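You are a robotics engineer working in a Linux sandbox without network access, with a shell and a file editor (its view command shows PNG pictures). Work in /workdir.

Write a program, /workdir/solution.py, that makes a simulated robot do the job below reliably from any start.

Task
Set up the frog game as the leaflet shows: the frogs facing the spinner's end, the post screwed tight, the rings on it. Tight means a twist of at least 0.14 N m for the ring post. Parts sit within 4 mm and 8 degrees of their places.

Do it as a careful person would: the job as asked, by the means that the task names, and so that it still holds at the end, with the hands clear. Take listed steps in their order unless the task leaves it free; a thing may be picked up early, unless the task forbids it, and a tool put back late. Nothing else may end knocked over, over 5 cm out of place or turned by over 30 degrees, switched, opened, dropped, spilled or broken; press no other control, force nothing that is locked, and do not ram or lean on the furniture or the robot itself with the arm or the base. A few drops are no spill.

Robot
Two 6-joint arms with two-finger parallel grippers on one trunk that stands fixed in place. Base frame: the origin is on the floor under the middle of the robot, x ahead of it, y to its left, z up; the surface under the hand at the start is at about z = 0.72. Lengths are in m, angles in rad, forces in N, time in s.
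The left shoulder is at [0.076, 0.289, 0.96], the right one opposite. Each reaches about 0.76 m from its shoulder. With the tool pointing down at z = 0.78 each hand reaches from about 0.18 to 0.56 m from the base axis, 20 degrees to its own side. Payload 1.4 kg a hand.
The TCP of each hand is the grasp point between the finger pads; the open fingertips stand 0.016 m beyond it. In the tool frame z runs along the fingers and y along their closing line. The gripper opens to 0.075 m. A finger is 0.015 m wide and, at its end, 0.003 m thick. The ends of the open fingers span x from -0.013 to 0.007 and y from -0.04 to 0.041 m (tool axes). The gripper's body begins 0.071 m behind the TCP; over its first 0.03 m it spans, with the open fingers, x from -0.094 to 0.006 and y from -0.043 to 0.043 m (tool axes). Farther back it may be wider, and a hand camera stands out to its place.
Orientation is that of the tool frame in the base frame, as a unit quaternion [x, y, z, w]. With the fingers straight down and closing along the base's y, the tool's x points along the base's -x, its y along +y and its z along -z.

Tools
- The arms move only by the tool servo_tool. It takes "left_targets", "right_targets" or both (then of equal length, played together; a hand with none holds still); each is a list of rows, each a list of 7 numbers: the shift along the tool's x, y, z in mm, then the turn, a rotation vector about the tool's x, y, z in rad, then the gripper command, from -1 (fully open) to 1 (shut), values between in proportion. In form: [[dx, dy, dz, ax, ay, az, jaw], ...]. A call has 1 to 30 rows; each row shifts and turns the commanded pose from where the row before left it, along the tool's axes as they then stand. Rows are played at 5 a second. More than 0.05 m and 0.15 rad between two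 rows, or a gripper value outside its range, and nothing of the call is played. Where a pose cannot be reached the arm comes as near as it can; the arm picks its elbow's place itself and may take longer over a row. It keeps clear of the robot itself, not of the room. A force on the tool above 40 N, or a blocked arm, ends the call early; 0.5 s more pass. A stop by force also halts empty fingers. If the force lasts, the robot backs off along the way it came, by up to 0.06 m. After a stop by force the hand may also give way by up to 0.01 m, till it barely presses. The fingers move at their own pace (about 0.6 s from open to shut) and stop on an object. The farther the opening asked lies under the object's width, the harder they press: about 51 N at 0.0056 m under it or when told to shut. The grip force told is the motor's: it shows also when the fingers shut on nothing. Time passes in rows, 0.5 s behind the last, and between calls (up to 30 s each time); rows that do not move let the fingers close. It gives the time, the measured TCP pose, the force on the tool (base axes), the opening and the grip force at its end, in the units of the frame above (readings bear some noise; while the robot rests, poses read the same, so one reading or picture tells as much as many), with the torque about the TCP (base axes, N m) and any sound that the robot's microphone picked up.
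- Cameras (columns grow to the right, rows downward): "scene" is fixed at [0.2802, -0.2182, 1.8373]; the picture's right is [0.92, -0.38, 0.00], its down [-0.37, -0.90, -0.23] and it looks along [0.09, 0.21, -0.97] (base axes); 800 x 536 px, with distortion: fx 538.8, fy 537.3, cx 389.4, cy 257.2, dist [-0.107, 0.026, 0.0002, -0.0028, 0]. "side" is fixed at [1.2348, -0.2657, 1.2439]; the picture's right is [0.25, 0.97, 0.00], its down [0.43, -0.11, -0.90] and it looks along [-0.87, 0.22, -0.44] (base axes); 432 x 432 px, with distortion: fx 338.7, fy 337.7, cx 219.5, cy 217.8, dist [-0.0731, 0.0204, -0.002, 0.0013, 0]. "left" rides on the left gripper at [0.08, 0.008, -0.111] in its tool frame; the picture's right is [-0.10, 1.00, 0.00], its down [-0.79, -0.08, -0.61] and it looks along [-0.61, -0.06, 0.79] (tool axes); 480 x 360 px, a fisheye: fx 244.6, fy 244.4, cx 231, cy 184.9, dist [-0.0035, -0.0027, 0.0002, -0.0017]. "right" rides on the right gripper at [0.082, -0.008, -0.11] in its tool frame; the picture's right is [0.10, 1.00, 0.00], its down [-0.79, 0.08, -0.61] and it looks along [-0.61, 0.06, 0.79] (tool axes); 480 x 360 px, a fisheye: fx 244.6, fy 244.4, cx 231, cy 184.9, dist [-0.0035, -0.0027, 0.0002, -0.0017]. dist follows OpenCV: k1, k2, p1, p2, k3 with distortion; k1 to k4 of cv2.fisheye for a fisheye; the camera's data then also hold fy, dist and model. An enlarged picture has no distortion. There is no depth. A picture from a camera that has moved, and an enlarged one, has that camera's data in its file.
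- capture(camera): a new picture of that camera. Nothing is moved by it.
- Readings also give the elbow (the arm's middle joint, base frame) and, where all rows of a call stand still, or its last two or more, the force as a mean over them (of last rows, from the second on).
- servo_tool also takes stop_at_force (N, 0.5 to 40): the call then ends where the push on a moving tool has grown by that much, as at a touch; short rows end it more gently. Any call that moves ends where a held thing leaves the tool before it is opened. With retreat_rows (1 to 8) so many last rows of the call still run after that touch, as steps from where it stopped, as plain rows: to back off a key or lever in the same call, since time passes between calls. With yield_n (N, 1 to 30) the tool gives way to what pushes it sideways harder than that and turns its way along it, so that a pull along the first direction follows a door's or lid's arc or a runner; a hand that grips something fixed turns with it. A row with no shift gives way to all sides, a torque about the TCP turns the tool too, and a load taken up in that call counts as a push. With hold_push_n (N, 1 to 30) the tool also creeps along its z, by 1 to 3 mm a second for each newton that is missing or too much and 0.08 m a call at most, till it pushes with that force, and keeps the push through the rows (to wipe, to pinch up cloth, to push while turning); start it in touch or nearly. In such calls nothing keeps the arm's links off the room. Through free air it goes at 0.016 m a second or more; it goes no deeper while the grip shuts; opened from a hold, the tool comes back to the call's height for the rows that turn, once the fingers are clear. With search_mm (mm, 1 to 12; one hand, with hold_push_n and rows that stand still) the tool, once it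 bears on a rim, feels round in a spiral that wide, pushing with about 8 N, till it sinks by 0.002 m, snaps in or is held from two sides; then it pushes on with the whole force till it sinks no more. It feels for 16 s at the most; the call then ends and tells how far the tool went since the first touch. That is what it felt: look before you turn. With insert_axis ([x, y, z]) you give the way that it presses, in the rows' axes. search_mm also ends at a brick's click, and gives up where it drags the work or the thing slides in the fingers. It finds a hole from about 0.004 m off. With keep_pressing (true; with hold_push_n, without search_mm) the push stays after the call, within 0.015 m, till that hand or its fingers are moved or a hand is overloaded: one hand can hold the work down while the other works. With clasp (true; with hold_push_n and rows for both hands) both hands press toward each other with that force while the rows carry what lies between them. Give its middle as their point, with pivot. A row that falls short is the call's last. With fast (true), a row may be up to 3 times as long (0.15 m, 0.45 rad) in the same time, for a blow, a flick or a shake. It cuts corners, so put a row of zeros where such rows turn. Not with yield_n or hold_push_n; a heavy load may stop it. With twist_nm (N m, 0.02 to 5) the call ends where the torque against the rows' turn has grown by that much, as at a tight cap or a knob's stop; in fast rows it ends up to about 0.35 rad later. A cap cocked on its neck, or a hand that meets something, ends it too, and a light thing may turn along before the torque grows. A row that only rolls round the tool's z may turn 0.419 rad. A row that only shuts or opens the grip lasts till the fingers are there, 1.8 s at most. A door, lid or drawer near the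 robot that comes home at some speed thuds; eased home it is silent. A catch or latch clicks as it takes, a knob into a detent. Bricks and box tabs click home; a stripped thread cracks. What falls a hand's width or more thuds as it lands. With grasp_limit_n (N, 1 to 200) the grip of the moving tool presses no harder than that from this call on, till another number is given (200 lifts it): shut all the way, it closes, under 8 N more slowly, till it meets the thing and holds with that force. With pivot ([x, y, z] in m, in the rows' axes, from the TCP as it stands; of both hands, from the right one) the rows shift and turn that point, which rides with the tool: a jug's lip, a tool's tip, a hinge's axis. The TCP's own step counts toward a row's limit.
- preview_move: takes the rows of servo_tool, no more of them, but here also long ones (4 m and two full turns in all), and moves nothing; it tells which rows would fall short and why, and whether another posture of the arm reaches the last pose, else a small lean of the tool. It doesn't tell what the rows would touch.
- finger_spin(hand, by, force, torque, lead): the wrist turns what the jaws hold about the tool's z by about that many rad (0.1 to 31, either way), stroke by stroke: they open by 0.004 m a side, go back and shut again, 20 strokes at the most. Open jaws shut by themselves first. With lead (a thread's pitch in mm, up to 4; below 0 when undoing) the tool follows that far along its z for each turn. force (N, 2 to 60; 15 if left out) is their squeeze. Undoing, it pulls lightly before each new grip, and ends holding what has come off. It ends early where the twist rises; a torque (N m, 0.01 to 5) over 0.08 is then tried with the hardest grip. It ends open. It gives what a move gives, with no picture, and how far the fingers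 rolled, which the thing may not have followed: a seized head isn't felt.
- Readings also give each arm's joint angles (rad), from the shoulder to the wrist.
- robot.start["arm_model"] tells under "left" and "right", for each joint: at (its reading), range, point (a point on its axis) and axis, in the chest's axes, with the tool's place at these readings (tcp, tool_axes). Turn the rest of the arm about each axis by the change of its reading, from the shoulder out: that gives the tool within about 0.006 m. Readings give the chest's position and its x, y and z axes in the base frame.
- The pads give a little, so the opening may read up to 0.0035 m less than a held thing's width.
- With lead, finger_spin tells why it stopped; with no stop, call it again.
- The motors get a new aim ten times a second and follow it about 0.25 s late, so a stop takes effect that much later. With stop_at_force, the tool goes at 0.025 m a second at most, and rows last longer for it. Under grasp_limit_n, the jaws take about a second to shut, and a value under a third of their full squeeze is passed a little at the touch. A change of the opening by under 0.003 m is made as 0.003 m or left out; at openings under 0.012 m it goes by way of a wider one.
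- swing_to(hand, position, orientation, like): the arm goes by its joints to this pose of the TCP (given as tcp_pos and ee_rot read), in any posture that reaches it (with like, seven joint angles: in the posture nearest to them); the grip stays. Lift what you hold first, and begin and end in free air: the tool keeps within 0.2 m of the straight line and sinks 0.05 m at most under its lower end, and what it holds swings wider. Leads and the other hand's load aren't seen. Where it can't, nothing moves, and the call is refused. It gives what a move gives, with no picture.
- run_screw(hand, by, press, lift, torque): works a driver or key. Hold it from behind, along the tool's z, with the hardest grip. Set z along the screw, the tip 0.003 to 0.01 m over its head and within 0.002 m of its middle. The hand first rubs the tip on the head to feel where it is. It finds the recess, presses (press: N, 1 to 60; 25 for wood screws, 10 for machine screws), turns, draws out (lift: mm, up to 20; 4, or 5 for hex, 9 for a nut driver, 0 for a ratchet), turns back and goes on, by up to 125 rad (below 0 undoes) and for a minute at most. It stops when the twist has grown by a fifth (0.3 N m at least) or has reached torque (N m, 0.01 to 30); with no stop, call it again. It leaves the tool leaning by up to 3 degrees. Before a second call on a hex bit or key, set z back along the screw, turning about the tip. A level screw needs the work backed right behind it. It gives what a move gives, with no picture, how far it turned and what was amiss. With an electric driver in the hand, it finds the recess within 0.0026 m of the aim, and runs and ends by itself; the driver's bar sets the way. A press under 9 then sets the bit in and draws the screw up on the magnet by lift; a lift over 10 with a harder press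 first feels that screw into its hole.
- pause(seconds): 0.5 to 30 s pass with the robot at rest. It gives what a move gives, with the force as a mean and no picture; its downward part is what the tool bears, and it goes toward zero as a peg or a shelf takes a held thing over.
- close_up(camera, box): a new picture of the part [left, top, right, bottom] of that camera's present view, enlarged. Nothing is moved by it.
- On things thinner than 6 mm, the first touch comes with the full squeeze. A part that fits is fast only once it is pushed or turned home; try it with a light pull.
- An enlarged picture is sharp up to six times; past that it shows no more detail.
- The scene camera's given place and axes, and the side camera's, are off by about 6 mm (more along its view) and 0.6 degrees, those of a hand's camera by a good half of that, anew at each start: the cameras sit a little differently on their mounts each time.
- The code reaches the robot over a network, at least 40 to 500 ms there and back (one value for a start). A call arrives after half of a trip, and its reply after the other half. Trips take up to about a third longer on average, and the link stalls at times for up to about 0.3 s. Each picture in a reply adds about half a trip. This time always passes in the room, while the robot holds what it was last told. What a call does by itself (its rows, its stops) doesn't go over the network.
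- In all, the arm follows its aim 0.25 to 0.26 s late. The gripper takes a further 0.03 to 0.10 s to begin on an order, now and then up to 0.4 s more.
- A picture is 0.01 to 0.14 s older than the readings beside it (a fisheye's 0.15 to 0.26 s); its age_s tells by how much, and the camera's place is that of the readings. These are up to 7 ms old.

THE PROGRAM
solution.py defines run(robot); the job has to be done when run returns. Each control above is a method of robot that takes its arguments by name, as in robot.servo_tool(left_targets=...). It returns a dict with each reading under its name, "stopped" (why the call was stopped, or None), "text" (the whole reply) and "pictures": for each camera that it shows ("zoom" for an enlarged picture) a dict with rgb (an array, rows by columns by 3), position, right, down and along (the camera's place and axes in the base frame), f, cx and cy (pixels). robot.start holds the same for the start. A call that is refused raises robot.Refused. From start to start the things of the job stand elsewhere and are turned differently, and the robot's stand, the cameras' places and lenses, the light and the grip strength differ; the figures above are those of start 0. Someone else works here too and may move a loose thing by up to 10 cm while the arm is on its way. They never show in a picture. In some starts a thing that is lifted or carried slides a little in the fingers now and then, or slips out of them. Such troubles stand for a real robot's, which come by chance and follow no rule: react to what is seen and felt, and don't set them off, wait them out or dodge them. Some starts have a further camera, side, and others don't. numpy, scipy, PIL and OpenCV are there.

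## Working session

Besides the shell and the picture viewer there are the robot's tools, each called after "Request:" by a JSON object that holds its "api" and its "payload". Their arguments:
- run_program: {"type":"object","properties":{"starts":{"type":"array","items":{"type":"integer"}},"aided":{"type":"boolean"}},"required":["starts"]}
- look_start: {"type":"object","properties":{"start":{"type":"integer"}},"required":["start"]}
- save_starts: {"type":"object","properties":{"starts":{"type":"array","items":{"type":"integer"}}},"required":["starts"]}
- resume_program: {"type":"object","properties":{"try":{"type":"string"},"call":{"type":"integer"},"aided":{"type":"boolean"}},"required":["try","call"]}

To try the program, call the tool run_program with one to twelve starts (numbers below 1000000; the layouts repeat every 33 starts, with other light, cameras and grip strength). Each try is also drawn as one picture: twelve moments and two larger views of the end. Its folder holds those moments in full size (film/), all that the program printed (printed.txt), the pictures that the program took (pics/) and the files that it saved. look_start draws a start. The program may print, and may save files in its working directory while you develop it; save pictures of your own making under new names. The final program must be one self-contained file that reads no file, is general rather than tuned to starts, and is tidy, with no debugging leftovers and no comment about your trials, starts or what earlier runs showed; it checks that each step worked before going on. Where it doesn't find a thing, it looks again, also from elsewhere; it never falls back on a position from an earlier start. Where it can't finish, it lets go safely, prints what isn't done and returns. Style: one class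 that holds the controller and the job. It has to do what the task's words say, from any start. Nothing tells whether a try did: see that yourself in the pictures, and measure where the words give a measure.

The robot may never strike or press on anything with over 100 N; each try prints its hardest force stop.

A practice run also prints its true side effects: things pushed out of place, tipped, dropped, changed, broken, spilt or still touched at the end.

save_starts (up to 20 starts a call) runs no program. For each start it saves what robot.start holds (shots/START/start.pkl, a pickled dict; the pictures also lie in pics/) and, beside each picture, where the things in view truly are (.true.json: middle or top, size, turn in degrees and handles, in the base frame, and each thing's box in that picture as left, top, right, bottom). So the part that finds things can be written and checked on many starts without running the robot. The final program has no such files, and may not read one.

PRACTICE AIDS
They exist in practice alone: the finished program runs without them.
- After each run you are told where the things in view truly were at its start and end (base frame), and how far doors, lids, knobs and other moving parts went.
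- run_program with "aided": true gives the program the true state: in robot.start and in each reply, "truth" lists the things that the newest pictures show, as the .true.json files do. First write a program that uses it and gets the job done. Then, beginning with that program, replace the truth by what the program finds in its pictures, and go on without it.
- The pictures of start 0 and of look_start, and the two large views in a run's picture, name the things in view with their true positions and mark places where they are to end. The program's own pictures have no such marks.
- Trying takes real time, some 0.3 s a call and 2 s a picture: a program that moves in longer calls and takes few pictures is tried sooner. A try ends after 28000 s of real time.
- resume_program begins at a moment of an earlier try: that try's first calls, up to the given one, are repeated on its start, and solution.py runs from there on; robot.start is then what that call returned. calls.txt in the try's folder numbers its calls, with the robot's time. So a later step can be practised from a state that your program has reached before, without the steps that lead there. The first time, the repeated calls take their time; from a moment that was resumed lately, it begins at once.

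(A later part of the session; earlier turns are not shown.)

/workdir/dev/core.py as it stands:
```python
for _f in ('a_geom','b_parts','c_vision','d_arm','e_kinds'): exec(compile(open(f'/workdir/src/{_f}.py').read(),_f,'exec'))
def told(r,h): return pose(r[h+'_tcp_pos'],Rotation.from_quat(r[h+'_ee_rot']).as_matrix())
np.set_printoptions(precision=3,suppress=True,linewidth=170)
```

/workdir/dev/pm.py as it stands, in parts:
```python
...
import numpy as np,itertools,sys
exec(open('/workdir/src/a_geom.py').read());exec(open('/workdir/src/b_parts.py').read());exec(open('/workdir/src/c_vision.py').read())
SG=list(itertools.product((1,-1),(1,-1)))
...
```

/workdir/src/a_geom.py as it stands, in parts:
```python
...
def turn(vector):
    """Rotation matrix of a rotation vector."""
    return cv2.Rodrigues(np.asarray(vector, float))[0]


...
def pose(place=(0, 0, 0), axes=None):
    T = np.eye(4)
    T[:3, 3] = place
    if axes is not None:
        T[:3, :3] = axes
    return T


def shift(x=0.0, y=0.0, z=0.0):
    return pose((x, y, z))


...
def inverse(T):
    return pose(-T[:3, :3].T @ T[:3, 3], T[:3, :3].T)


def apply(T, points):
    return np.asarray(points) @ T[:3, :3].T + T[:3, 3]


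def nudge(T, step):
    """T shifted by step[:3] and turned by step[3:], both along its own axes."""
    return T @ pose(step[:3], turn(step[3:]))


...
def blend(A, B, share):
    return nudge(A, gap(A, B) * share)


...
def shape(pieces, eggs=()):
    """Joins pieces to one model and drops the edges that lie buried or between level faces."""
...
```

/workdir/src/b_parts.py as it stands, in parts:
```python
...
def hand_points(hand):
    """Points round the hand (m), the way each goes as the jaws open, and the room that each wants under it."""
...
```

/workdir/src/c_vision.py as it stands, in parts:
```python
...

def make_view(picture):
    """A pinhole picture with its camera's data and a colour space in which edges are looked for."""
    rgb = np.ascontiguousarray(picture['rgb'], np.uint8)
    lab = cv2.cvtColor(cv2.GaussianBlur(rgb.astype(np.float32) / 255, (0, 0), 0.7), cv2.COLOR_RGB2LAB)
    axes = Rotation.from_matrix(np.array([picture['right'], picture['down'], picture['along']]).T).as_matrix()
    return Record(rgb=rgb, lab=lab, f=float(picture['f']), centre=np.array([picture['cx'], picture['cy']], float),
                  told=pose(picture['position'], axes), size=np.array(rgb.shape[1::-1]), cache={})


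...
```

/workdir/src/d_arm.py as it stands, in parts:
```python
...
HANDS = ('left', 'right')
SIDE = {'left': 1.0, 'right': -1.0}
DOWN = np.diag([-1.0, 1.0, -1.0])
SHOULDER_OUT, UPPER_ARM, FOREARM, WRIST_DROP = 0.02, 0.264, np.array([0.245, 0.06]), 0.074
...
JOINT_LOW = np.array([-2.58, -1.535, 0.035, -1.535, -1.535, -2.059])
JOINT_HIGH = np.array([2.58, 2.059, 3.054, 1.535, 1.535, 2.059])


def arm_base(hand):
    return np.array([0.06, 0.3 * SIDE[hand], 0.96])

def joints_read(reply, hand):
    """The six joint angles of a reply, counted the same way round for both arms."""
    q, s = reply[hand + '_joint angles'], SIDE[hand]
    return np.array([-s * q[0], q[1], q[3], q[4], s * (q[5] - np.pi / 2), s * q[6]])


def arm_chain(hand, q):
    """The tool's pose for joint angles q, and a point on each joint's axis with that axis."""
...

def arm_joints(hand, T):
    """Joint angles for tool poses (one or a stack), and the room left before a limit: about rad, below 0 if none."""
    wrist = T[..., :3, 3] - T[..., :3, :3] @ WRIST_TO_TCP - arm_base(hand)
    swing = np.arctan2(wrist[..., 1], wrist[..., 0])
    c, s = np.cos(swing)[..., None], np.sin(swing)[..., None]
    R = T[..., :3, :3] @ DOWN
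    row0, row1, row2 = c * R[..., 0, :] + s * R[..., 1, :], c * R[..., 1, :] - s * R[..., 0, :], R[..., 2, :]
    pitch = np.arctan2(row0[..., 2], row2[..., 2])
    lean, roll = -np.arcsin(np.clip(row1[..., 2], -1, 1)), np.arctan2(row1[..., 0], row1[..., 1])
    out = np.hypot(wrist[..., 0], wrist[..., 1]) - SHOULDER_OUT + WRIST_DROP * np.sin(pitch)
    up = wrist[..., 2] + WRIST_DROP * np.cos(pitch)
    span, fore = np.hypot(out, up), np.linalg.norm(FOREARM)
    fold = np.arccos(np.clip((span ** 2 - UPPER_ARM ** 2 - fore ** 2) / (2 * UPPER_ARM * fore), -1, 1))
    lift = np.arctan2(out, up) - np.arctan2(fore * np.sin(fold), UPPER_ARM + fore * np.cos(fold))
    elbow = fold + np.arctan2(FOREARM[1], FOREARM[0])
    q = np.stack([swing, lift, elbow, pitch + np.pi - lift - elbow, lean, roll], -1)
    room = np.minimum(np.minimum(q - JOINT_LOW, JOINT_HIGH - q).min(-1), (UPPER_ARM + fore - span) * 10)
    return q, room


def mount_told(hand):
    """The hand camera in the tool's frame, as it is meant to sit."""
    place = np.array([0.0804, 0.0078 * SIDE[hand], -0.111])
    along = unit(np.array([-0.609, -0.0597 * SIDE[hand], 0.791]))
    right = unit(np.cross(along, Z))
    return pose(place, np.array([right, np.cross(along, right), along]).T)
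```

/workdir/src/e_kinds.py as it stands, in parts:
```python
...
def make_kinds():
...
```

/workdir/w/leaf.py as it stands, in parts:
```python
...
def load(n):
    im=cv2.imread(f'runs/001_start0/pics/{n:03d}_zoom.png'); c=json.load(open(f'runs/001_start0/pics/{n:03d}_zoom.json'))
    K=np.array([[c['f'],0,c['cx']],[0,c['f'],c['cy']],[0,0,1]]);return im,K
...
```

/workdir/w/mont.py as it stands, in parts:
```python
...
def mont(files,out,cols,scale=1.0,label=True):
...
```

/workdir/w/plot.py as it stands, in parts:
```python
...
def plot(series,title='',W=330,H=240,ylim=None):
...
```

View /workdir/start0/pics/000_scene.png

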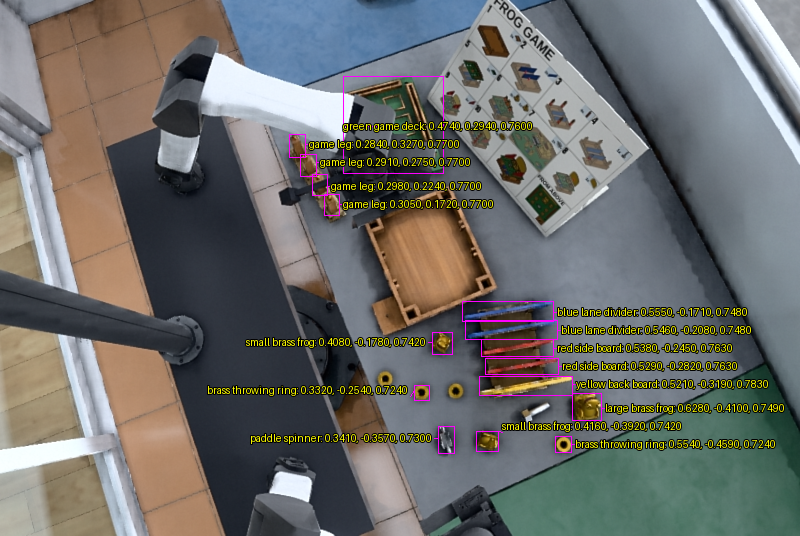

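View /workdir/w/leaf.png

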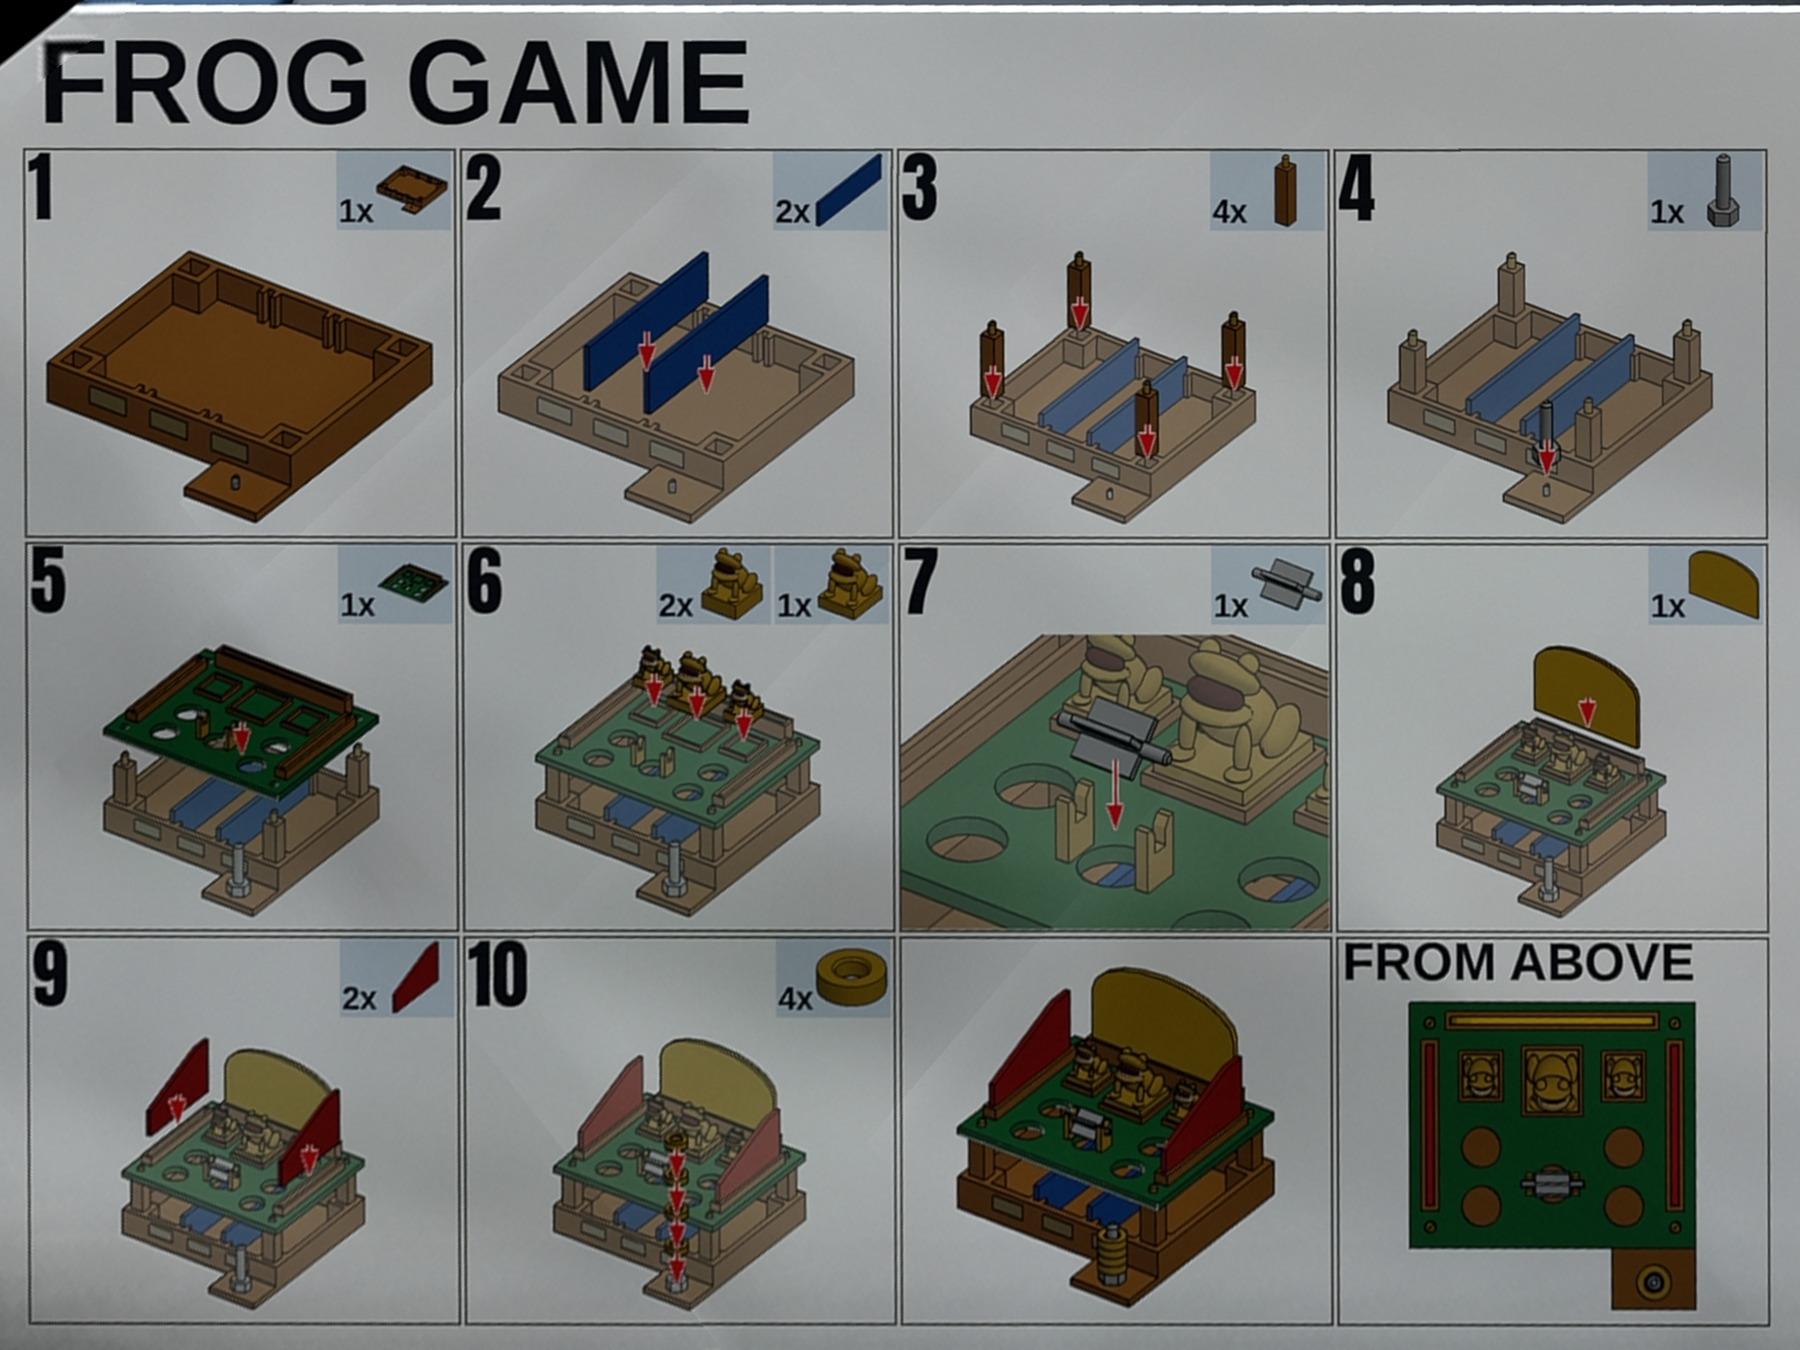

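```bash
cd /workdir; cat runs/008_start1/calls.txt | cut -c1-200 | head -8; cat w/fit6.py | head -50; cat w/mont.py; cat w/plot.py | head -30; python3 - <<'E'
import pickle
s=pickle.load(open('shots/3/start.pkl','rb'))
print([k for k in s]); print({k:(v if k!='rgb' else v.shape) for k,v in s['pictures']['left'].items()})
import numpy as np
for i in range(12):
    s=pickle.load(open(f'shots/{i}/start.pkl','rb'))
    c=s['pictures']['scene']
    print(i,np.round(s['left_tcp_pos'],2),np.round(s['right_tcp_pos'],2),np.round(c['position'],2),np.round(c['along'],2),np.round(c['right'],2),round(c['f']),'side' in s['pictures'])
E
```

```text
1 1.7 s servo_tool
2 3.0 s servo_tool
3 4.2 s servo_tool
4 5.4 s servo_tool
5 6.7 s servo_tool
6 7.7 s servo_tool
7 8.7 s servo_tool
8 9.8 s servo_tool
import sys;sys.path[:0]=['dev','w']
from core import *
import pickle
from scipy.optimize import least_squares
cal=pickle.load(open('w/cal2.pkl','rb'))
def grav(h,q):
    T,P,A=arm_chain(h,q)
    ms=[(1.4,(P[1]+P[2])/2,2),(1.0,(P[2]+P[3])/2,3),(0.45,P[3]*0.5+P[4]*0.5,4),(0.4,P[4],5),(0.7,P[4]+0.06*T[:3,2],6)]
    return np.array([sum(np.cross(c-P[j],[0,0,-9.81*m])@A[j] for m,c,k in ms if j<k) for j in range(6)])
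mode=sys.argv[1]
for s in(0,6,10):
  for h in HANDS:
    cs=[c for c in cal if c['s']==s and c['h']==h and c['sup']>(0.74 if c['tag']=='tray' else 0.6)]
    M=mount_told(h)
    for c in cs:c['q']=arm_joints(h,c['told']@inverse(M))[0];c['g']=grav(h,c['q']);c['qr']=joints_read(c['read'],h)
    def res(x,show=0):
        out=[]
        for c in cs:
            q=c['q'];dq=x[:6].copy()
            if 'g' in mode:dq+=x[18:24]*c['g']
            if 's' in mode:dq+=x[24:30]*(q-[0,0.6,1.3,1,0,0])
            if 'b' in mode:dq+=x[30:36]*np.tanh(c['g']/0.05)
            C=nudge(arm_chain(h,q+dq)[0]@M,x[6:12])
            O=pose(c['T0'][:3,3]+[*x[12:14],0],c['T0'][:3,:3]) if c['tag']=='tray' else pose(c['T0'][:3,3]+[*x[14:16],0],turn(Z*x[16])@c['T0'][:3,:3])
            Cs=O@inverse(c['T']);g=gap(C@inverse(M),Cs@inverse(M));out.append(np.r_[g[:3]/MM,g[3:]/DEG*4])
        out=np.array(out)
        if show:return out
        return np.r_[out.ravel(),x[:6]/0.1,x[6:9]/0.004,x[9:12]/0.006,x[12:16]/0.02,x[16:18]/0.01,x[18:24]/0.05,x[24:30]/0.05,x[30:36]/0.03]
    r=least_squares(res,np.zeros(36),x_scale=0.01,loss='soft_l1');x=r.x;o=res(x,1)
    print(s,h,len(cs),'rms',np.sqrt((o**2).mean(0))*[1,1,1,.25,.25,.25],'\n   dq',x[:6]/DEG,'mount',x[6:9]*1000,x[9:12]/DEG,'tray',cs[0]['T0'][:2,3]+x[12:14],x[14:16]*1000)
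    for k,a in(('g',18),('s',24),('b',30)):
        if k in mode:print('  ',k,x[a:a+6]/DEG)
    if len(sys.argv)>2 and s==int(sys.argv[2]):print(np.c_[[c['q'] for c in cs],o*[1,1,1,.25,.25,.25]].round(2))
import cv2,sys,numpy as np
def mont(files,out,cols,scale=1.0,label=True):
    ims=[cv2.imread(f) if isinstance(f,str) else f for f in files]
    h=max(i.shape[0] for i in ims);w=max(i.shape[1] for i in ims)
    h=int(h*scale);w=int(w*scale)
    rows=(len(ims)+cols-1)//cols
    M=np.zeros((rows*h,cols*w,3),np.uint8)
    for k,i in enumerate(ims):
        i=cv2.resize(i,(int(i.shape[1]*scale),int(i.shape[0]*scale)),interpolation=cv2.INTER_AREA if scale<1 else cv2.INTER_CUBIC)
        if label and isinstance(files[k],str): cv2.putText(i,files[k][-32:],(4,14),0,0.45,(0,255,255),1)
        M[k//cols*h:k//cols*h+i.shape[0],k%cols*w:k%cols*w+i.shape[1]]=i
    cv2.imwrite(out,M)
if __name__=='__main__':
    mont(sys.argv[4:],sys.argv[1],int(sys.argv[2]),float(sys.argv[3]))
import numpy as np,cv2
def plot(series,title='',W=330,H=240,ylim=None):
    im=np.full((H,W,3),255,np.uint8);xs=np.concatenate([s[0] for s in series]);ys=np.concatenate([s[1] for s in series])
    lo,hi=ylim or (ys.min(),ys.max());hi+=1e-9;x0,x1=xs.min(),xs.max()+1e-9
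    f=lambda x,y:(int(30+(x-x0)/(x1-x0)*(W-40)),int(H-15-(y-lo)/(hi-lo)*(H-35)))
    st=10**np.floor(np.log10((hi-lo)/3));st*=(1 if (hi-lo)/st<8 else 2 if (hi-lo)/st<16 else 5)
    for y in np.arange(np.ceil(lo/st)*st,hi,st):cv2.line(im,f(x0,y),f(x1,y),(210,210,210));cv2.putText(im,f'{y:.3g}',(0,f(x0,y)[1]+4),0,0.35,(0,0,0))
    for x,y,c in series:
        for a,b in zip(x,y):cv2.circle(im,f(a,b),2,c,-1)
    cv2.putText(im,f'{title} x:{x0:.3g}..{x1:.3g}',(40,12),0,0.42,(0,0,0));return im
['stopped', 'text', 'clock', 'left_tcp_pos', 'left_ee_rot', 'left_contact_force', 'left_moment', 'left_gripper_width', 'left_grip_force', 'left_joint angles', 'left_elbow', 'right_tcp_pos', 'right_ee_rot', 'right_contact_force', 'right_moment', 'right_gripper_width', 'right_grip_force', 'right_joint angles', 'right_elbow', 'chest position', 'chest axes', 'pictures', 'arm_model']
{'position': array([0.2073, 0.1747, 1.1257]), 'right': array([9.830e-02, 9.951e-01, 6.000e-04]), 'down': array([ 0.7949, -0.079 ,  0.6016]), 'along': array([ 0.5987, -0.0586, -0.7988]), 'f': 244.6, 'cx': 231.0, 'cy': 184.9, 'fy': 244.4, 'dist': array([-0.0035, -0.0027,  0.0002, -0.0017]), 'model': 'fisheye', 'age_s': 0.169, 'rgb': (360, 480, 3)}
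0 [0.32 0.09 0.94] [ 0.25 -0.48  0.99] [ 0.28 -0.22  1.84] [ 0.09  0.21 -0.97] [ 0.92 -0.38  0.  ] 539 True
1 [0.31 0.12 0.94] [ 0.33 -0.21  0.97] [0.3  0.31 1.83] [ 0.19 -0.16 -0.97] [-0.65 -0.76  0.  ] 374 True
2 [0.29 0.17 0.99] [ 0.26 -0.46  0.99] [0.01 0.38 2.16] [ 0.33 -0.25 -0.91] [-0.6 -0.8  0. ] 682 True
3 [0.29 0.17 1.01] [ 0.29 -0.42  1.  ] [0.14 0.28 1.86] [ 0.19 -0.14 -0.97] [-0.58 -0.81  0.  ] 485 True
4 [0.3  0.15 0.97] [ 0.28 -0.44  1.  ] [0.15 0.07 2.21] [ 0.18 -0.04 -0.98] [-0.21 -0.98  0.  ] 682 True
5 [0.35 0.18 0.94] [ 0.35 -0.49  0.94] [0.14 0.44 2.17] [ 0.21 -0.23 -0.95] [-0.74 -0.68  0.  ] 682 True
6 [0.26 0.06 1.  ] [ 0.29 -0.17  0.99] [0.62 0.22 1.83] [-0.17 -0.12 -0.98] [-0.56  0.83  0.  ] 462 True
7 [0.33 0.21 0.94] [ 0.28 -0.43  0.99] [0.11 0.12 2.21] [ 0.28 -0.06 -0.96] [-0.21 -0.98  0.  ] 682 True
8 [0.35 0.19 0.94] [ 0.35 -0.5   0.94] [0.12 0.16 2.23] [ 0.16 -0.07 -0.99] [-0.39 -0.92  0.  ] 682 True
9 [0.32 0.1  0.94] [ 0.29 -0.16  1.  ] [0.63 0.05 1.85] [-0.24 -0.08 -0.97] [-0.34  0.94  0.  ] 475 True
10 [0.37 0.15 0.94] [ 0.3  -0.55  0.94] [0.25 0.07 1.86] [ 0.19 -0.1  -0.98] [-0.46 -0.89  0.  ] 558 True
11 [0.32 0.09 0.94] [ 0.34 -0.21  0.96] [ 0.68 -0.02  1.83] [-0.18 -0.01 -0.98] [-0.08  1.    0.  ] 550 True
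```

```bash
cd /workdir; cat >> src/d_arm.py <<'E'
def arm_slopes(hand, q, point):
    """How a point that rides on the tool shifts, and how the tool turns, with each joint (base axes)."""
    _, places, axes = arm_chain(hand, q)
    return np.r_[np.cross(axes, point - places).T, axes.T]


def pose_read(reply, hand):
    return pose(reply[hand + '_tcp_pos'], Rotation.from_quat(reply[hand + '_ee_rot']).as_matrix())


def row_length(A, B):
    """The way from A to B in longest rows."""
    step = gap(A, B)
    return max(np.linalg.norm(step[:3]) / 0.044, np.linalg.norm(step[3:]) / 0.135)


def paced(total, speed):
    """Where rows end along a way of total length: a soft start, at most speed a row and a very soft end."""
    for count in itertools.count(2):
        k = np.arange(count)
        steps = np.minimum(np.minimum(speed, 0.5 * (k + 1)), 0.035 * 3.2 ** k[::-1])
        if steps.sum() >= total:
            return np.cumsum(steps) * total / steps.sum()


E
python3 - <<'E'
import re
p='/workdir/src/d_arm.py'
s=open(p).read()
s=s.replace('''def arm_joints(hand, T):
    """Joint angles for tool poses (one or a stack), and the room left before a limit: about rad, below 0 if none."""''','''def arm_joints(hand, T, offsets=np.zeros(6)):
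    """Joint readings for tool poses (one or a stack), and the room left before a limit: about rad, below 0 if none."""''')
s=s.replace('''    room = np.minimum(np.minimum(q - JOINT_LOW, JOINT_HIGH - q).min(-1), (UPPER_ARM + fore - span) * 10)
    return q, room
''','''    room = np.minimum(np.minimum(q - JOINT_LOW, JOINT_HIGH - q) - np.abs(offsets), 2).min(-1)
    bent = np.minimum((UPPER_ARM + fore - span) * 12, (fold - offsets[2] - 0.2) * 0.4)
    return q - offsets, np.minimum(room, bent)
''')
s=s[:s.index('def mount_told')]+s[s.index('def arm_slopes'):]
s=s.replace('''JOINT_HIGH = np.array([2.58, 2.059, 3.054, 1.535, 1.535, 2.059])
''','''JOINT_HIGH = np.array([2.58, 2.059, 3.054, 1.535, 1.535, 2.059])
PLAY = np.array([3.5, 9.0, 5.5, 3.0, 4.0, 4.5]) * 1e-3     # how far friction lets a joint trail its command
STIFFNESS = np.array([80.0, 80.0, 80.0, 10.0, 10.0, 10.0])  # N m per rad
OPEN = 75 * MM
''')
open(p,'w').write(s)
p='/workdir/src/c_vision.py'
s=open(p).read()
s=s.replace('''def make_view(picture):
    """A pinhole picture with its camera's data and a colour space in which edges are looked for."""
    rgb = np.ascontiguousarray(picture['rgb'], np.uint8)
    lab = cv2.cvtColor(cv2.GaussianBlur(rgb.astype(np.float32) / 255, (0, 0), 0.7), cv2.COLOR_RGB2LAB)
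    axes = Rotation.from_matrix(np.array([picture['right'], picture['down'], picture['along']]).T).as_matrix()
    return Record(rgb=rgb, lab=lab, f=float(picture['f']), centre=np.array([picture['cx'], picture['cy']], float),
                  told=pose(picture['position'], axes), size=np.array(rgb.shape[1::-1]), cache={})
''','''def camera_told(picture):
    axes = Rotation.from_matrix(np.array([picture['right'], picture['down'], picture['along']]).T).as_matrix()
    return pose(picture['position'], axes)


def make_view(picture, camera=None):
    """A pinhole picture with its camera's pose and a colour space in which edges are looked for."""
    rgb = np.ascontiguousarray(picture['rgb'], np.uint8)
    lab = cv2.cvtColor(cv2.GaussianBlur(rgb.astype(np.float32) / 255, (0, 0), 0.7), cv2.COLOR_RGB2LAB)
    return Record(rgb=rgb, lab=lab, f=float(picture['f']), centre=np.array([picture['cx'], picture['cy']], float),
                  camera=camera_told(picture) if camera is None else camera, size=np.array(rgb.shape[1::-1]), cache={})


def zoom_box(lens, points):
    """The box to enlarge so that it takes in these points, which are given in the frame of the lens's camera."""
    size = np.array(lens['rgb'].shape[1::-1], float)
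    off = np.linalg.norm(points[:, :2], axis=1, keepdims=True) + 1e-9
    if lens.get('model') == 'fisheye':
        radius, form = np.arctan2(off, points[:, 2:]), np.ones(2)
    else:
        radius, form = np.minimum(off / np.maximum(points[:, 2:], 0.05), 1.3), size / size[1]
    radius = radius * (1 + lens['dist'][0] * radius ** 2 + lens['dist'][1] * radius ** 4)
    uv = np.clip(lens['f'] * radius * points[:, :2] / off + [lens['cx'], lens['cy']], 0, size)
    half = np.clip(np.max(np.ptp(uv, axis=0) / form), size[0] / form[0] / 6, size[1] - 2) * form / 2
    middle = np.clip((uv.min(0) + uv.max(0)) / 2, half + 0.5, size - half - 0.5)
    return [float(v) for v in np.r_[middle - half, middle + half]]
''')
open(p,'w').write(s)
E
cat > src/f_control.py <<'E'
class FrogGame:
    """The controller and the job."""

    def __init__(self, robot):
        self.robot = robot
        self.kinds = make_kinds()
        self.lenses = robot.start['pictures']
        self.scene = camera_told(self.lenses['scene'])
        self.arms = [self.make_arm(hand) for hand in HANDS]
        self.things = []
        self.read(robot.start)
        for arm in self.arms:
            self.resync(arm)

    # ------------------------------------------------------------ the arms

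    def make_arm(self, hand):
        told = pose_read(self.robot.start, hand)
        return Record(hand=hand, offsets=np.zeros(6), base=np.zeros(3), bias=np.zeros(6), opening=OPEN, held=None,
                      mount=inverse(told) @ camera_told(self.lenses[hand]), body=hand_points(hand), parked=False)

    def read(self, reply):
        self.reply = reply
        for arm in self.arms:
            if arm.hand + '_tcp_pos' in reply:
                arm.q = (joints_read(reply, arm.hand) + arm_joints(arm.hand, pose_read(reply, arm.hand))[0]) / 2
                arm.width = reply[arm.hand + '_gripper_width']
        return reply

    def resync(self, arm):
        """Takes the arm's command to stand where the arm is."""
        arm.aim, arm.slack = arm.q, np.zeros(6)
        arm.command = arm_chain(arm.hand, arm.q + arm.bias)[0]

    def tool(self, arm, q=None):
        """The true pose of the tool, as far as the arm is calibrated."""
        return pose(arm.base) @ arm_chain(arm.hand, (arm.q if q is None else q) + arm.offsets)[0]

    def joints(self, arm, T):
        return arm_joints(arm.hand, pose(-arm.base) @ T, arm.offsets)

    def rows(self, arm, aims, loads, openings):
        """Rows that take the joints through aims, leading by their friction and by the loads they are to bear."""
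        rows = []
        for q, load, opening in zip(aims, loads, openings):
            arm.slack = np.clip(arm.slack + 10 * (q - arm.aim), -PLAY, PLAY)
            command = arm_chain(arm.hand, q + arm.bias + arm.slack + load)[0]
            start, count = arm.command, max(1, int(np.ceil(row_length(arm.command, command) / 1.1)))
            for k in range(count):
                step = gap(arm.command, blend(start, command, (k + 1) / count))
                arm.command = nudge(arm.command, step)
                rows.append([float(v) for v in (*step[:3] / MM, *step[3:], np.clip(1 - 2 * opening / OPEN, -1, 1))])
            arm.aim, arm.opening = q, opening
        return rows

    def play(self, arm, aims, loads=None, openings=None):
        loads = np.zeros((len(aims), 6)) if loads is None else loads
        openings = np.broadcast_to(arm.opening if openings is None else openings, len(aims))
        rows = self.rows(arm, aims, loads, openings)
        arm.parked = False
        for first in range(0, len(rows), 30):
            reply = self.read(self.robot.servo_tool(**{arm.hand + '_targets': rows[first:first + 30]}))
            if reply['stopped']:
                self.resync(arm)
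                raise RuntimeError(f"the {arm.hand} arm was stopped: {reply['stopped']}")

    def learn(self, arm):
        """After a move through free air: puts what the joints missed down to their load."""
        miss = arm.aim - arm.q
        change = np.clip(np.where(miss * arm.slack > 0, 0.8, 0.5) * miss, -0.06, 0.06)
        arm.bias = arm.bias + change
        arm.slack = np.clip(arm.slack + miss - change, -PLAY, PLAY)
        arm.aim = arm.q

    def follow(self, arm, path, speed=1.0, opening=None, free=True):
        """Moves along a path of joint angles from the present aim on."""
        path = np.array([arm.aim, *path])
        tools = [arm_chain(arm.hand, q)[0] for q in path]
        way = np.cumsum([0] + [row_length(a, b) + 1e-9 for a, b in zip(tools, tools[1:])])
        ends = paced(way[-1], speed)
        self.play(arm, np.array([np.interp(ends, way, column) for column in path.T]).T, openings=opening)
        if free:
            self.learn(arm)

    def line(self, arm, *goals):
        """The joint path along straight lines through tool poses."""
        tools, start = [], self.tool(arm, arm.aim)
        for goal in goals:
            count = int(3 * row_length(start, goal)) + 1
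            tools += [pose(start[:3, 3] + (goal - start)[:3, 3] * share, blend(start, goal, share)[:3, :3])
                      for share in np.arange(1, count + 1) / count]
            start = goal
        path, room = self.joints(arm, np.array(tools))
        if room.min() < -0.04:
            raise RuntimeError(f'the {arm.hand} arm cannot reach along its way')
        return path

    def glide(self, arm, *goals, **how):
        self.follow(arm, self.line(arm, *goals), **how)

    def settle(self, arm, goal, within):
        """Brings the tool to a pose in free air, to within so many metres."""
        for _ in range(4):
            miss = gap(self.tool(arm), goal)
            if np.linalg.norm(miss[:3]) + 0.04 * np.linalg.norm(miss[3:]) < within:
                return
            self.glide(arm, goal, speed=0.5)

E
cat > build.py <<'E'
import sys,glob
src=''.join(open(f).read() for f in sorted(glob.glob('/workdir/src/*.py')))
if len(sys.argv)>1:
    src+='\n\n'+open('/workdir/dev/hooks.py').read()+'\n\n'+open(f'/workdir/dev/{sys.argv[1]}.py').read()
open('/workdir/solution.py','w').write(src)
compile(src,'s','exec');print(src.count('\n'),'lines')
E
cat > dev/hooks.py <<'E'
import pickle as _pickle, time as _time
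np.set_printoptions(precision=2,suppress=True,linewidth=170)
LOG=[]
class Spy:
    def __init__(s,robot): s.r=robot; s.start=robot.start; s.Refused=robot.Refused; s.n=0; s.game=None
    def __getattr__(s,name):
        f=getattr(s.r,name)
        def g(**kw):
            r=f(**kw); s.n+=1
            LOG.append(dict(n=s.n,call=name,kw=kw,reply={k:v for k,v in r.items() if k!='pictures'},
                 arms={a.hand:{k:getattr(a,k,None) for k in('aim','bias','slack','command','offsets','base','mount')} for a in s.game.arms} if s.game else None))
            return r
        return g
E
cat > dev/p1.py <<'E'
def run(robot):
    spy=Spy(robot);g=FrogGame(spy);spy.game=g
    rng=np.random.default_rng(1)
    for a in g.arms:
        g.glide(a,pose([0.25,0.55*SIDE[a.hand],1.0],DOWN))
    pics=[]
    def zoom(lo,hi):
        P=np.array([[x,y,0.74] for x in(lo[0],hi[0]) for y in(lo[1],hi[1])])
        b=zoom_box(g.lenses['scene'],apply(inverse(g.scene),P));r=spy.close_up(camera='scene',box=b);pics.append(r['pictures']['zoom']);return r
    r=zoom((0.2,-0.55),(0.75,0.55));print([k for k in r])
    import os
    if os.getcwd().endswith(('start0','start5')):
      for a in g.arms[1:]:
        for i in range(8):
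            while True:
                T=pose([rng.uniform(.3,.55),SIDE[a.hand]*rng.uniform(0,.35),rng.uniform(.95,1.0)],turn(rng.normal(size=3)*[.3,.3,0])@turn(-Y*.4)@turn(Z*rng.uniform(-1.5,1.5))@DOWN)
                q,room=g.joints(a,T)
                if room>.2 and g.joints(a,shift(z=-.04)@T)[1]>.1:break
            g.follow(a,np.linspace(a.aim,q,10)[1:]);e=lambda T:(g.tool(a)-T)[:3,3]*1000;out=[e(T)]
            T=shift(*rng.normal(size=3)*.004)@T;g.glide(a,T,speed=.5);out.append(e(T))
            g.glide(a,T,speed=.5);out.append(e(T))
            T=shift(z=-.035)@T;g.glide(a,T,speed=.5);out.append(e(T))
            T=shift(*rng.normal(size=3)*.001)@T;g.glide(a,T,speed=.5);out.append(e(T))
            print(*[o.round(1) for o in out],(a.bias*1000).round(0))
    _pickle.dump((LOG,pics),open('log.pkl','wb'))
E
python3 build.py p1
```

```text
921 lines
```

Request:
{"api": "run_program", "payload": {"starts": [0,5]}}

```text
start 0: the program ran to its end; ended at 74 s after 43 calls; force stops 0; side effects: none; picture: runs/010_start0/film.png
truly, at the start (base frame, m): green game deck middle [0.474, 0.294, 0.76], turned -96.0 degrees; blue lane divider middle [0.555, -0.171, 0.748], turned -13.0 degrees; red side board middle [0.538, -0.245, 0.763], turned -13.0 degrees; blue lane divider middle [0.546, -0.208, 0.748], turned -13.0 degrees; red side board middle [0.529, -0.282, 0.763], turned -13.0 degrees; yellow back board middle [0.521, -0.319, 0.783], turned -13.0 degrees; game leg middle [0.284, 0.327, 0.77], turned -82.0 degrees; game leg middle [0.291, 0.275, 0.77], turned -82.0 degrees; game leg middle [0.298, 0.224, 0.77], turned -82.0 degrees; game leg middle [0.305, 0.172, 0.77], turned -82.0 degrees; large brass frog middle [0.628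, -0.41, 0.749], turned 162.0 degrees; small brass frog middle [0.416, -0.392, 0.742], turned 47.0 degrees; small brass frog middle [0.408, -0.178, 0.742], turned -52.0 degrees; paddle spinner middle [0.341, -0.357, 0.73], turned -96.0 degrees; brass throwing ring middle [0.332, -0.254, 0.724], turned -20.0 degrees; brass throwing ring middle [0.554, -0.459, 0.724], turned -103.0 degrees
truly, at the end (base frame, m): green game deck middle [0.474, 0.294, 0.76], turned -96.0 degrees; blue lane divider middle [0.555, -0.171, 0.748], turned -13.0 degrees; red side board middle [0.538, -0.245, 0.763], turned -13.0 degrees; blue lane divider middle [0.546, -0.208, 0.748], turned -13.0 degrees; red side board middle [0.529, -0.282, 0.763], turned -13.0 degrees; yellow back board middle [0.521, -0.319, 0.783], turned -13.0 degrees; game leg middle [0.284, 0.327, 0.77], turned -82.0 degrees; game leg middle [0.291, 0.275, 0.77], turned -82.0 degrees; game leg middle [0.298, 0.224, 0.77], turned -82.0 degrees; game leg middle [0.305, 0.172, 0.77], turned -82.0 degrees; large brass frog middle [0.628, -0.41, 0.749], turned 162.0 degrees; small brass frog middle [0.416, -0.392, 0.742], turned 47.0 degrees; small brass frog middle [0.408, -0.178, 0.742], turned -52.0 degrees; paddle spinner middle [0.341, -0.357, 0.73], turned -96.0 degrees; brass throwing ring middle [0.332, -0.254, 0.724], turned -20.0 degrees; brass throwing ring middle [0.554, -0.459, 0.724], turned -103.0 degrees
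['stopped', 'text', '0.92 times; it has an f, cx and cy of its own', 'pictures']
[-0.2 -1.  -2.9] [ 0.  -0.6  0.7] [-0.1  0.8  1.6] [-1.2 -0.8 -1.7] [ 0.1  0.7 -0.3] [-0. -1. -6.  4.  1. -2.]
[-0.3  0.7 -1. ] [ 0.7 -0.8  2.5] [-0.3  1.3  2.2] [ 0.2 -1.5 -1.7] [-0.3 -0.5  0.7] [ 1.  3. -7.  4.  0. -3.]
[0.7 0.4 2.4] [-0.9  0.2 -0.6] [ 0.2 -0.7 -2.8] [ 0.3 -0.  -0.6] [-0.6  0.2  0. ] [ 1.  1. -0. -4. -1.  2.]
[ 1.2  1.6 -1. ] [-0.6 -1.2  0.8] [-0.1 -0.1 -2.2] [ 0.1  0.6 -0.1] [-0.2 -0.5  0.4] [ 1. -1. -2.  1. -1. -2.]
[-1.3 -0.3 -0.2] [ 0.2  0.  -0.4] [-0.4  1.3 -1.2] [-0.1  0.4  0.4] [ 0.1 -0.1  0.5] [-1. -2.  0. -3. -1.  1.]
[ 1.5 -0.4  1.4] [ 0.3  0.3 -0.8] [-0.7 -0.6 -0.2] [-0.2 -0.4 -0.2] [-0.6 -0.5 -1.5] [ 1. -4. -0. -0. -1. -3.]
[-0.3 -0.1  1.1] [ 0.6  0.4 -0.7] [0.3 0.7 1.7] [-1.3 -1.2 -1.6] [-0.1  0.6  0.8] [ 0. -1.  2. -5. -1.  1.]
[ 1.5  1.3 -0.6] [0.8 0.1 0.5] [ 0.1 -0.2  0.8] [-0.6  0.  -1.3] [-0.3  0.2  0. ] [ 1. -6.  9. -7. -3. -0.]

start 5: the program ran to its end; ended at 74 s after 43 calls; force stops 0; side effects: none; picture: runs/010_start5/film.png
truly, at the start (base frame, m): green game deck middle [0.56, 0.436, 0.76], turned -93.0 degrees; blue lane divider middle [0.571, -0.006, 0.748], turned 5.0 degrees; red side board middle [0.578, -0.081, 0.763], turned 5.0 degrees; blue lane divider middle [0.575, -0.043, 0.748], turned 5.0 degrees; red side board middle [0.581, -0.119, 0.763], turned 5.0 degrees; yellow back board middle [0.585, -0.157, 0.783], turned 5.0 degrees; game leg middle [0.373, 0.498, 0.77], turned -83.0 degrees; game leg middle [0.379, 0.446, 0.77], turned -83.0 degrees; game leg middle [0.386, 0.395, 0.77], turned -83.0 degrees; game leg middle [0.392, 0.343, 0.77], turned -83.0 degrees; large brass frog middle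 [0.434, -0.2, 0.749], turned 140.0 degrees; small brass frog middle [0.347, -0.316, 0.742], turned 122.0 degrees; small brass frog middle [0.411, -0.305, 0.742], turned -144.0 degrees; paddle spinner middle [0.519, -0.272, 0.73], turned 117.0 degrees; brass throwing ring middle [0.345, -0.019, 0.724], turned -176.0 degrees; brass throwing ring middle [0.4, -0.107, 0.724], turned -82.0 degrees
truly, at the end (base frame, m): green game deck middle [0.56, 0.436, 0.76], turned -93.0 degrees; blue lane divider middle [0.571, -0.006, 0.748], turned 5.0 degrees; red side board middle [0.578, -0.081, 0.763], turned 5.0 degrees; blue lane divider middle [0.575, -0.043, 0.748], turned 5.0 degrees; red side board middle [0.581, -0.119, 0.763], turned 5.0 degrees; yellow back board middle [0.585, -0.157, 0.783], turned 5.0 degrees; game leg middle [0.373, 0.498, 0.77], turned -83.0 degrees; game leg middle [0.379, 0.446, 0.77], turned -83.0 degrees; game leg middle [0.386, 0.395, 0.77], turned -83.0 degrees; game leg middle [0.392, 0.343, 0.77], turned -83.0 degrees; large brass frog middle [0.434, -0.2, 0.749], turned 140.0 degrees; small brass frog middle [0.347, -0.316, 0.742], turned 122.0 degrees; small brass frog middle [0.411, -0.305, 0.742], turned -144.0 degrees; paddle spinner middle [0.519, -0.272, 0.73], turned 117.0 degrees; brass throwing ring middle [0.345, -0.019, 0.724], turned -176.0 degrees; brass throwing ring middle [0.4, -0.107, 0.724], turned -82.0 degrees
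['stopped', 'text', '1.03 times; it has an f, cx and cy of its own', 'pictures']
[-1.4 -0.  -4.9] [0.4 0.5 1.3] [ 0.  -0.5 -1.5] [ 0.3  1.6 -0.8] [-0.5 -0.8 -0.4] [-2. -6.  0. -2.  2.  2.]
[0.7 0.7 0.4] [ 0.9 -0.9  3. ] [-0.6  0.6  1.8] [ 0.1 -1.3 -2.6] [-0.8  0.7  0.6] [-2. -3.  3. -3.  0. -1.]
[-1.4 -1.2  2. ] [-0.9  0.3 -1.3] [ 0.7 -0.9  2. ] [-0.5  1.2 -2.4] [-0.1 -0.3  0.7] [ 0.  2. -1. -5. -3.  1.]
[ 0.7  1.3 -1.9] [ 0.5 -0.3  2.3] [-0.2 -0.1 -2.1] [-0.6 -0.5  0.1] [0.5 0.2 1. ] [-1.  1.  2. -5.  3.  2.]
[-0.6 -0.9 -2.9] [ 1.  -0.3  0.1] [0.7 0.8 1.6] [0.7 0.5 0. ] [-0.1  1.1 -1.1] [ 1. -1. -2. -1. -3.  2.]
[1.2 0.4 2.3] [-1.1 -0.7 -1.6] [-0.2 -0.6 -0.3] [-0.5  0.7 -0.4] [-0.1 -1.2 -0.7] [ 0. -1. -4.  0.  2.  2.]
[ 0.5 -0.2  2.6] [ 0.   1.1 -1.4] [ 0.6 -1.   1.7] [-0.1  1.  -1.5] [-0.7 -0.4  1.5] [ 2.  3. -1. -2. -2. -0.]
[ 1.9  1.2 -1.9] [ 0.1 -0.  -0.4] [-1.7 -1.3  0.1] [-0.1  0.2 -1. ] [ 1.9 -1.6  3.2] [ 4.  2.  1.  3. -3. -5.]
```

```bash
cd /workdir; cat > w/an1.py <<'E'
import sys;sys.path[:0]=['dev','w']
from core import *
import pickle
from plot import plot
from mont import mont
D=[]
for s in(0,5):
    LOG,_=pickle.load(open(f'runs/010_start{s}/log.pkl','rb'));h='right';prev=None
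    for l in LOG:
        if l['call']!='servo_tool':continue
        r=l['reply'];a=l['arms'][h];q=(joints_read(r,h)+arm_joints(h,told(r,h))[0])/2
        c=arm_joints(h,a['command'])[0]
        if prev is not None and 'right_targets' in l['kw']:
            J=arm_slopes(h,q,told(r,h)[:3,3]);tau=J.T@np.r_[r[h+'_contact_force'],r[h+'_moment']]
            D.append(dict(dq=q-prev,want=a['aim']-prev,e=c-q,n=len(l['kw']['right_targets']),tau=tau,dj=joints_read(r,h)-arm_joints(h,told(r,h))[0]))
        prev=q
A={k:np.array([d[k] for d in D]) for k in D[0]}
print('read diff sd',A['dj'].std(0)*1000,A['dj'].mean(0)*1000)
ims=[]
for j in range(6):
    x=np.arcsinh(A['dq'][:,j]*1000/3);ims.append(plot([(x,A['e'][:,j]*1000,(200,0,0))],f'J{j+1} e vs asinh(dq/3)'))
    print(j,np.polyfit(A['e'][:,j],A['tau'][:,j],1),np.corrcoef(A['e'][:,j],A['tau'][:,j])[0,1])
for j in range(6):ims.append(plot([(A['e'][:,j]*1000,A['tau'][:,j],(0,0,200))],f'J{j+1} tau vs e'))
mont(ims,'w/o.png',3)
E
python3 w/an1.py
```

```text
read diff sd [0.702 1.036 1.473 1.587 1.088 1.191] [ 0.127  0.168 -0.243  0.111  0.066 -0.198]
0 [-23.211  -0.019] -0.24520425105393376
1 [-5.912 -0.002] -0.10021778855922289
2 [-55.413   0.055] -0.4440318031889573
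3 [27.89   0.065] 0.2864943020582187
4 [8.901 0.007] 0.36353638503093116
5 [-2.328  0.001] -0.1275349805155609
```

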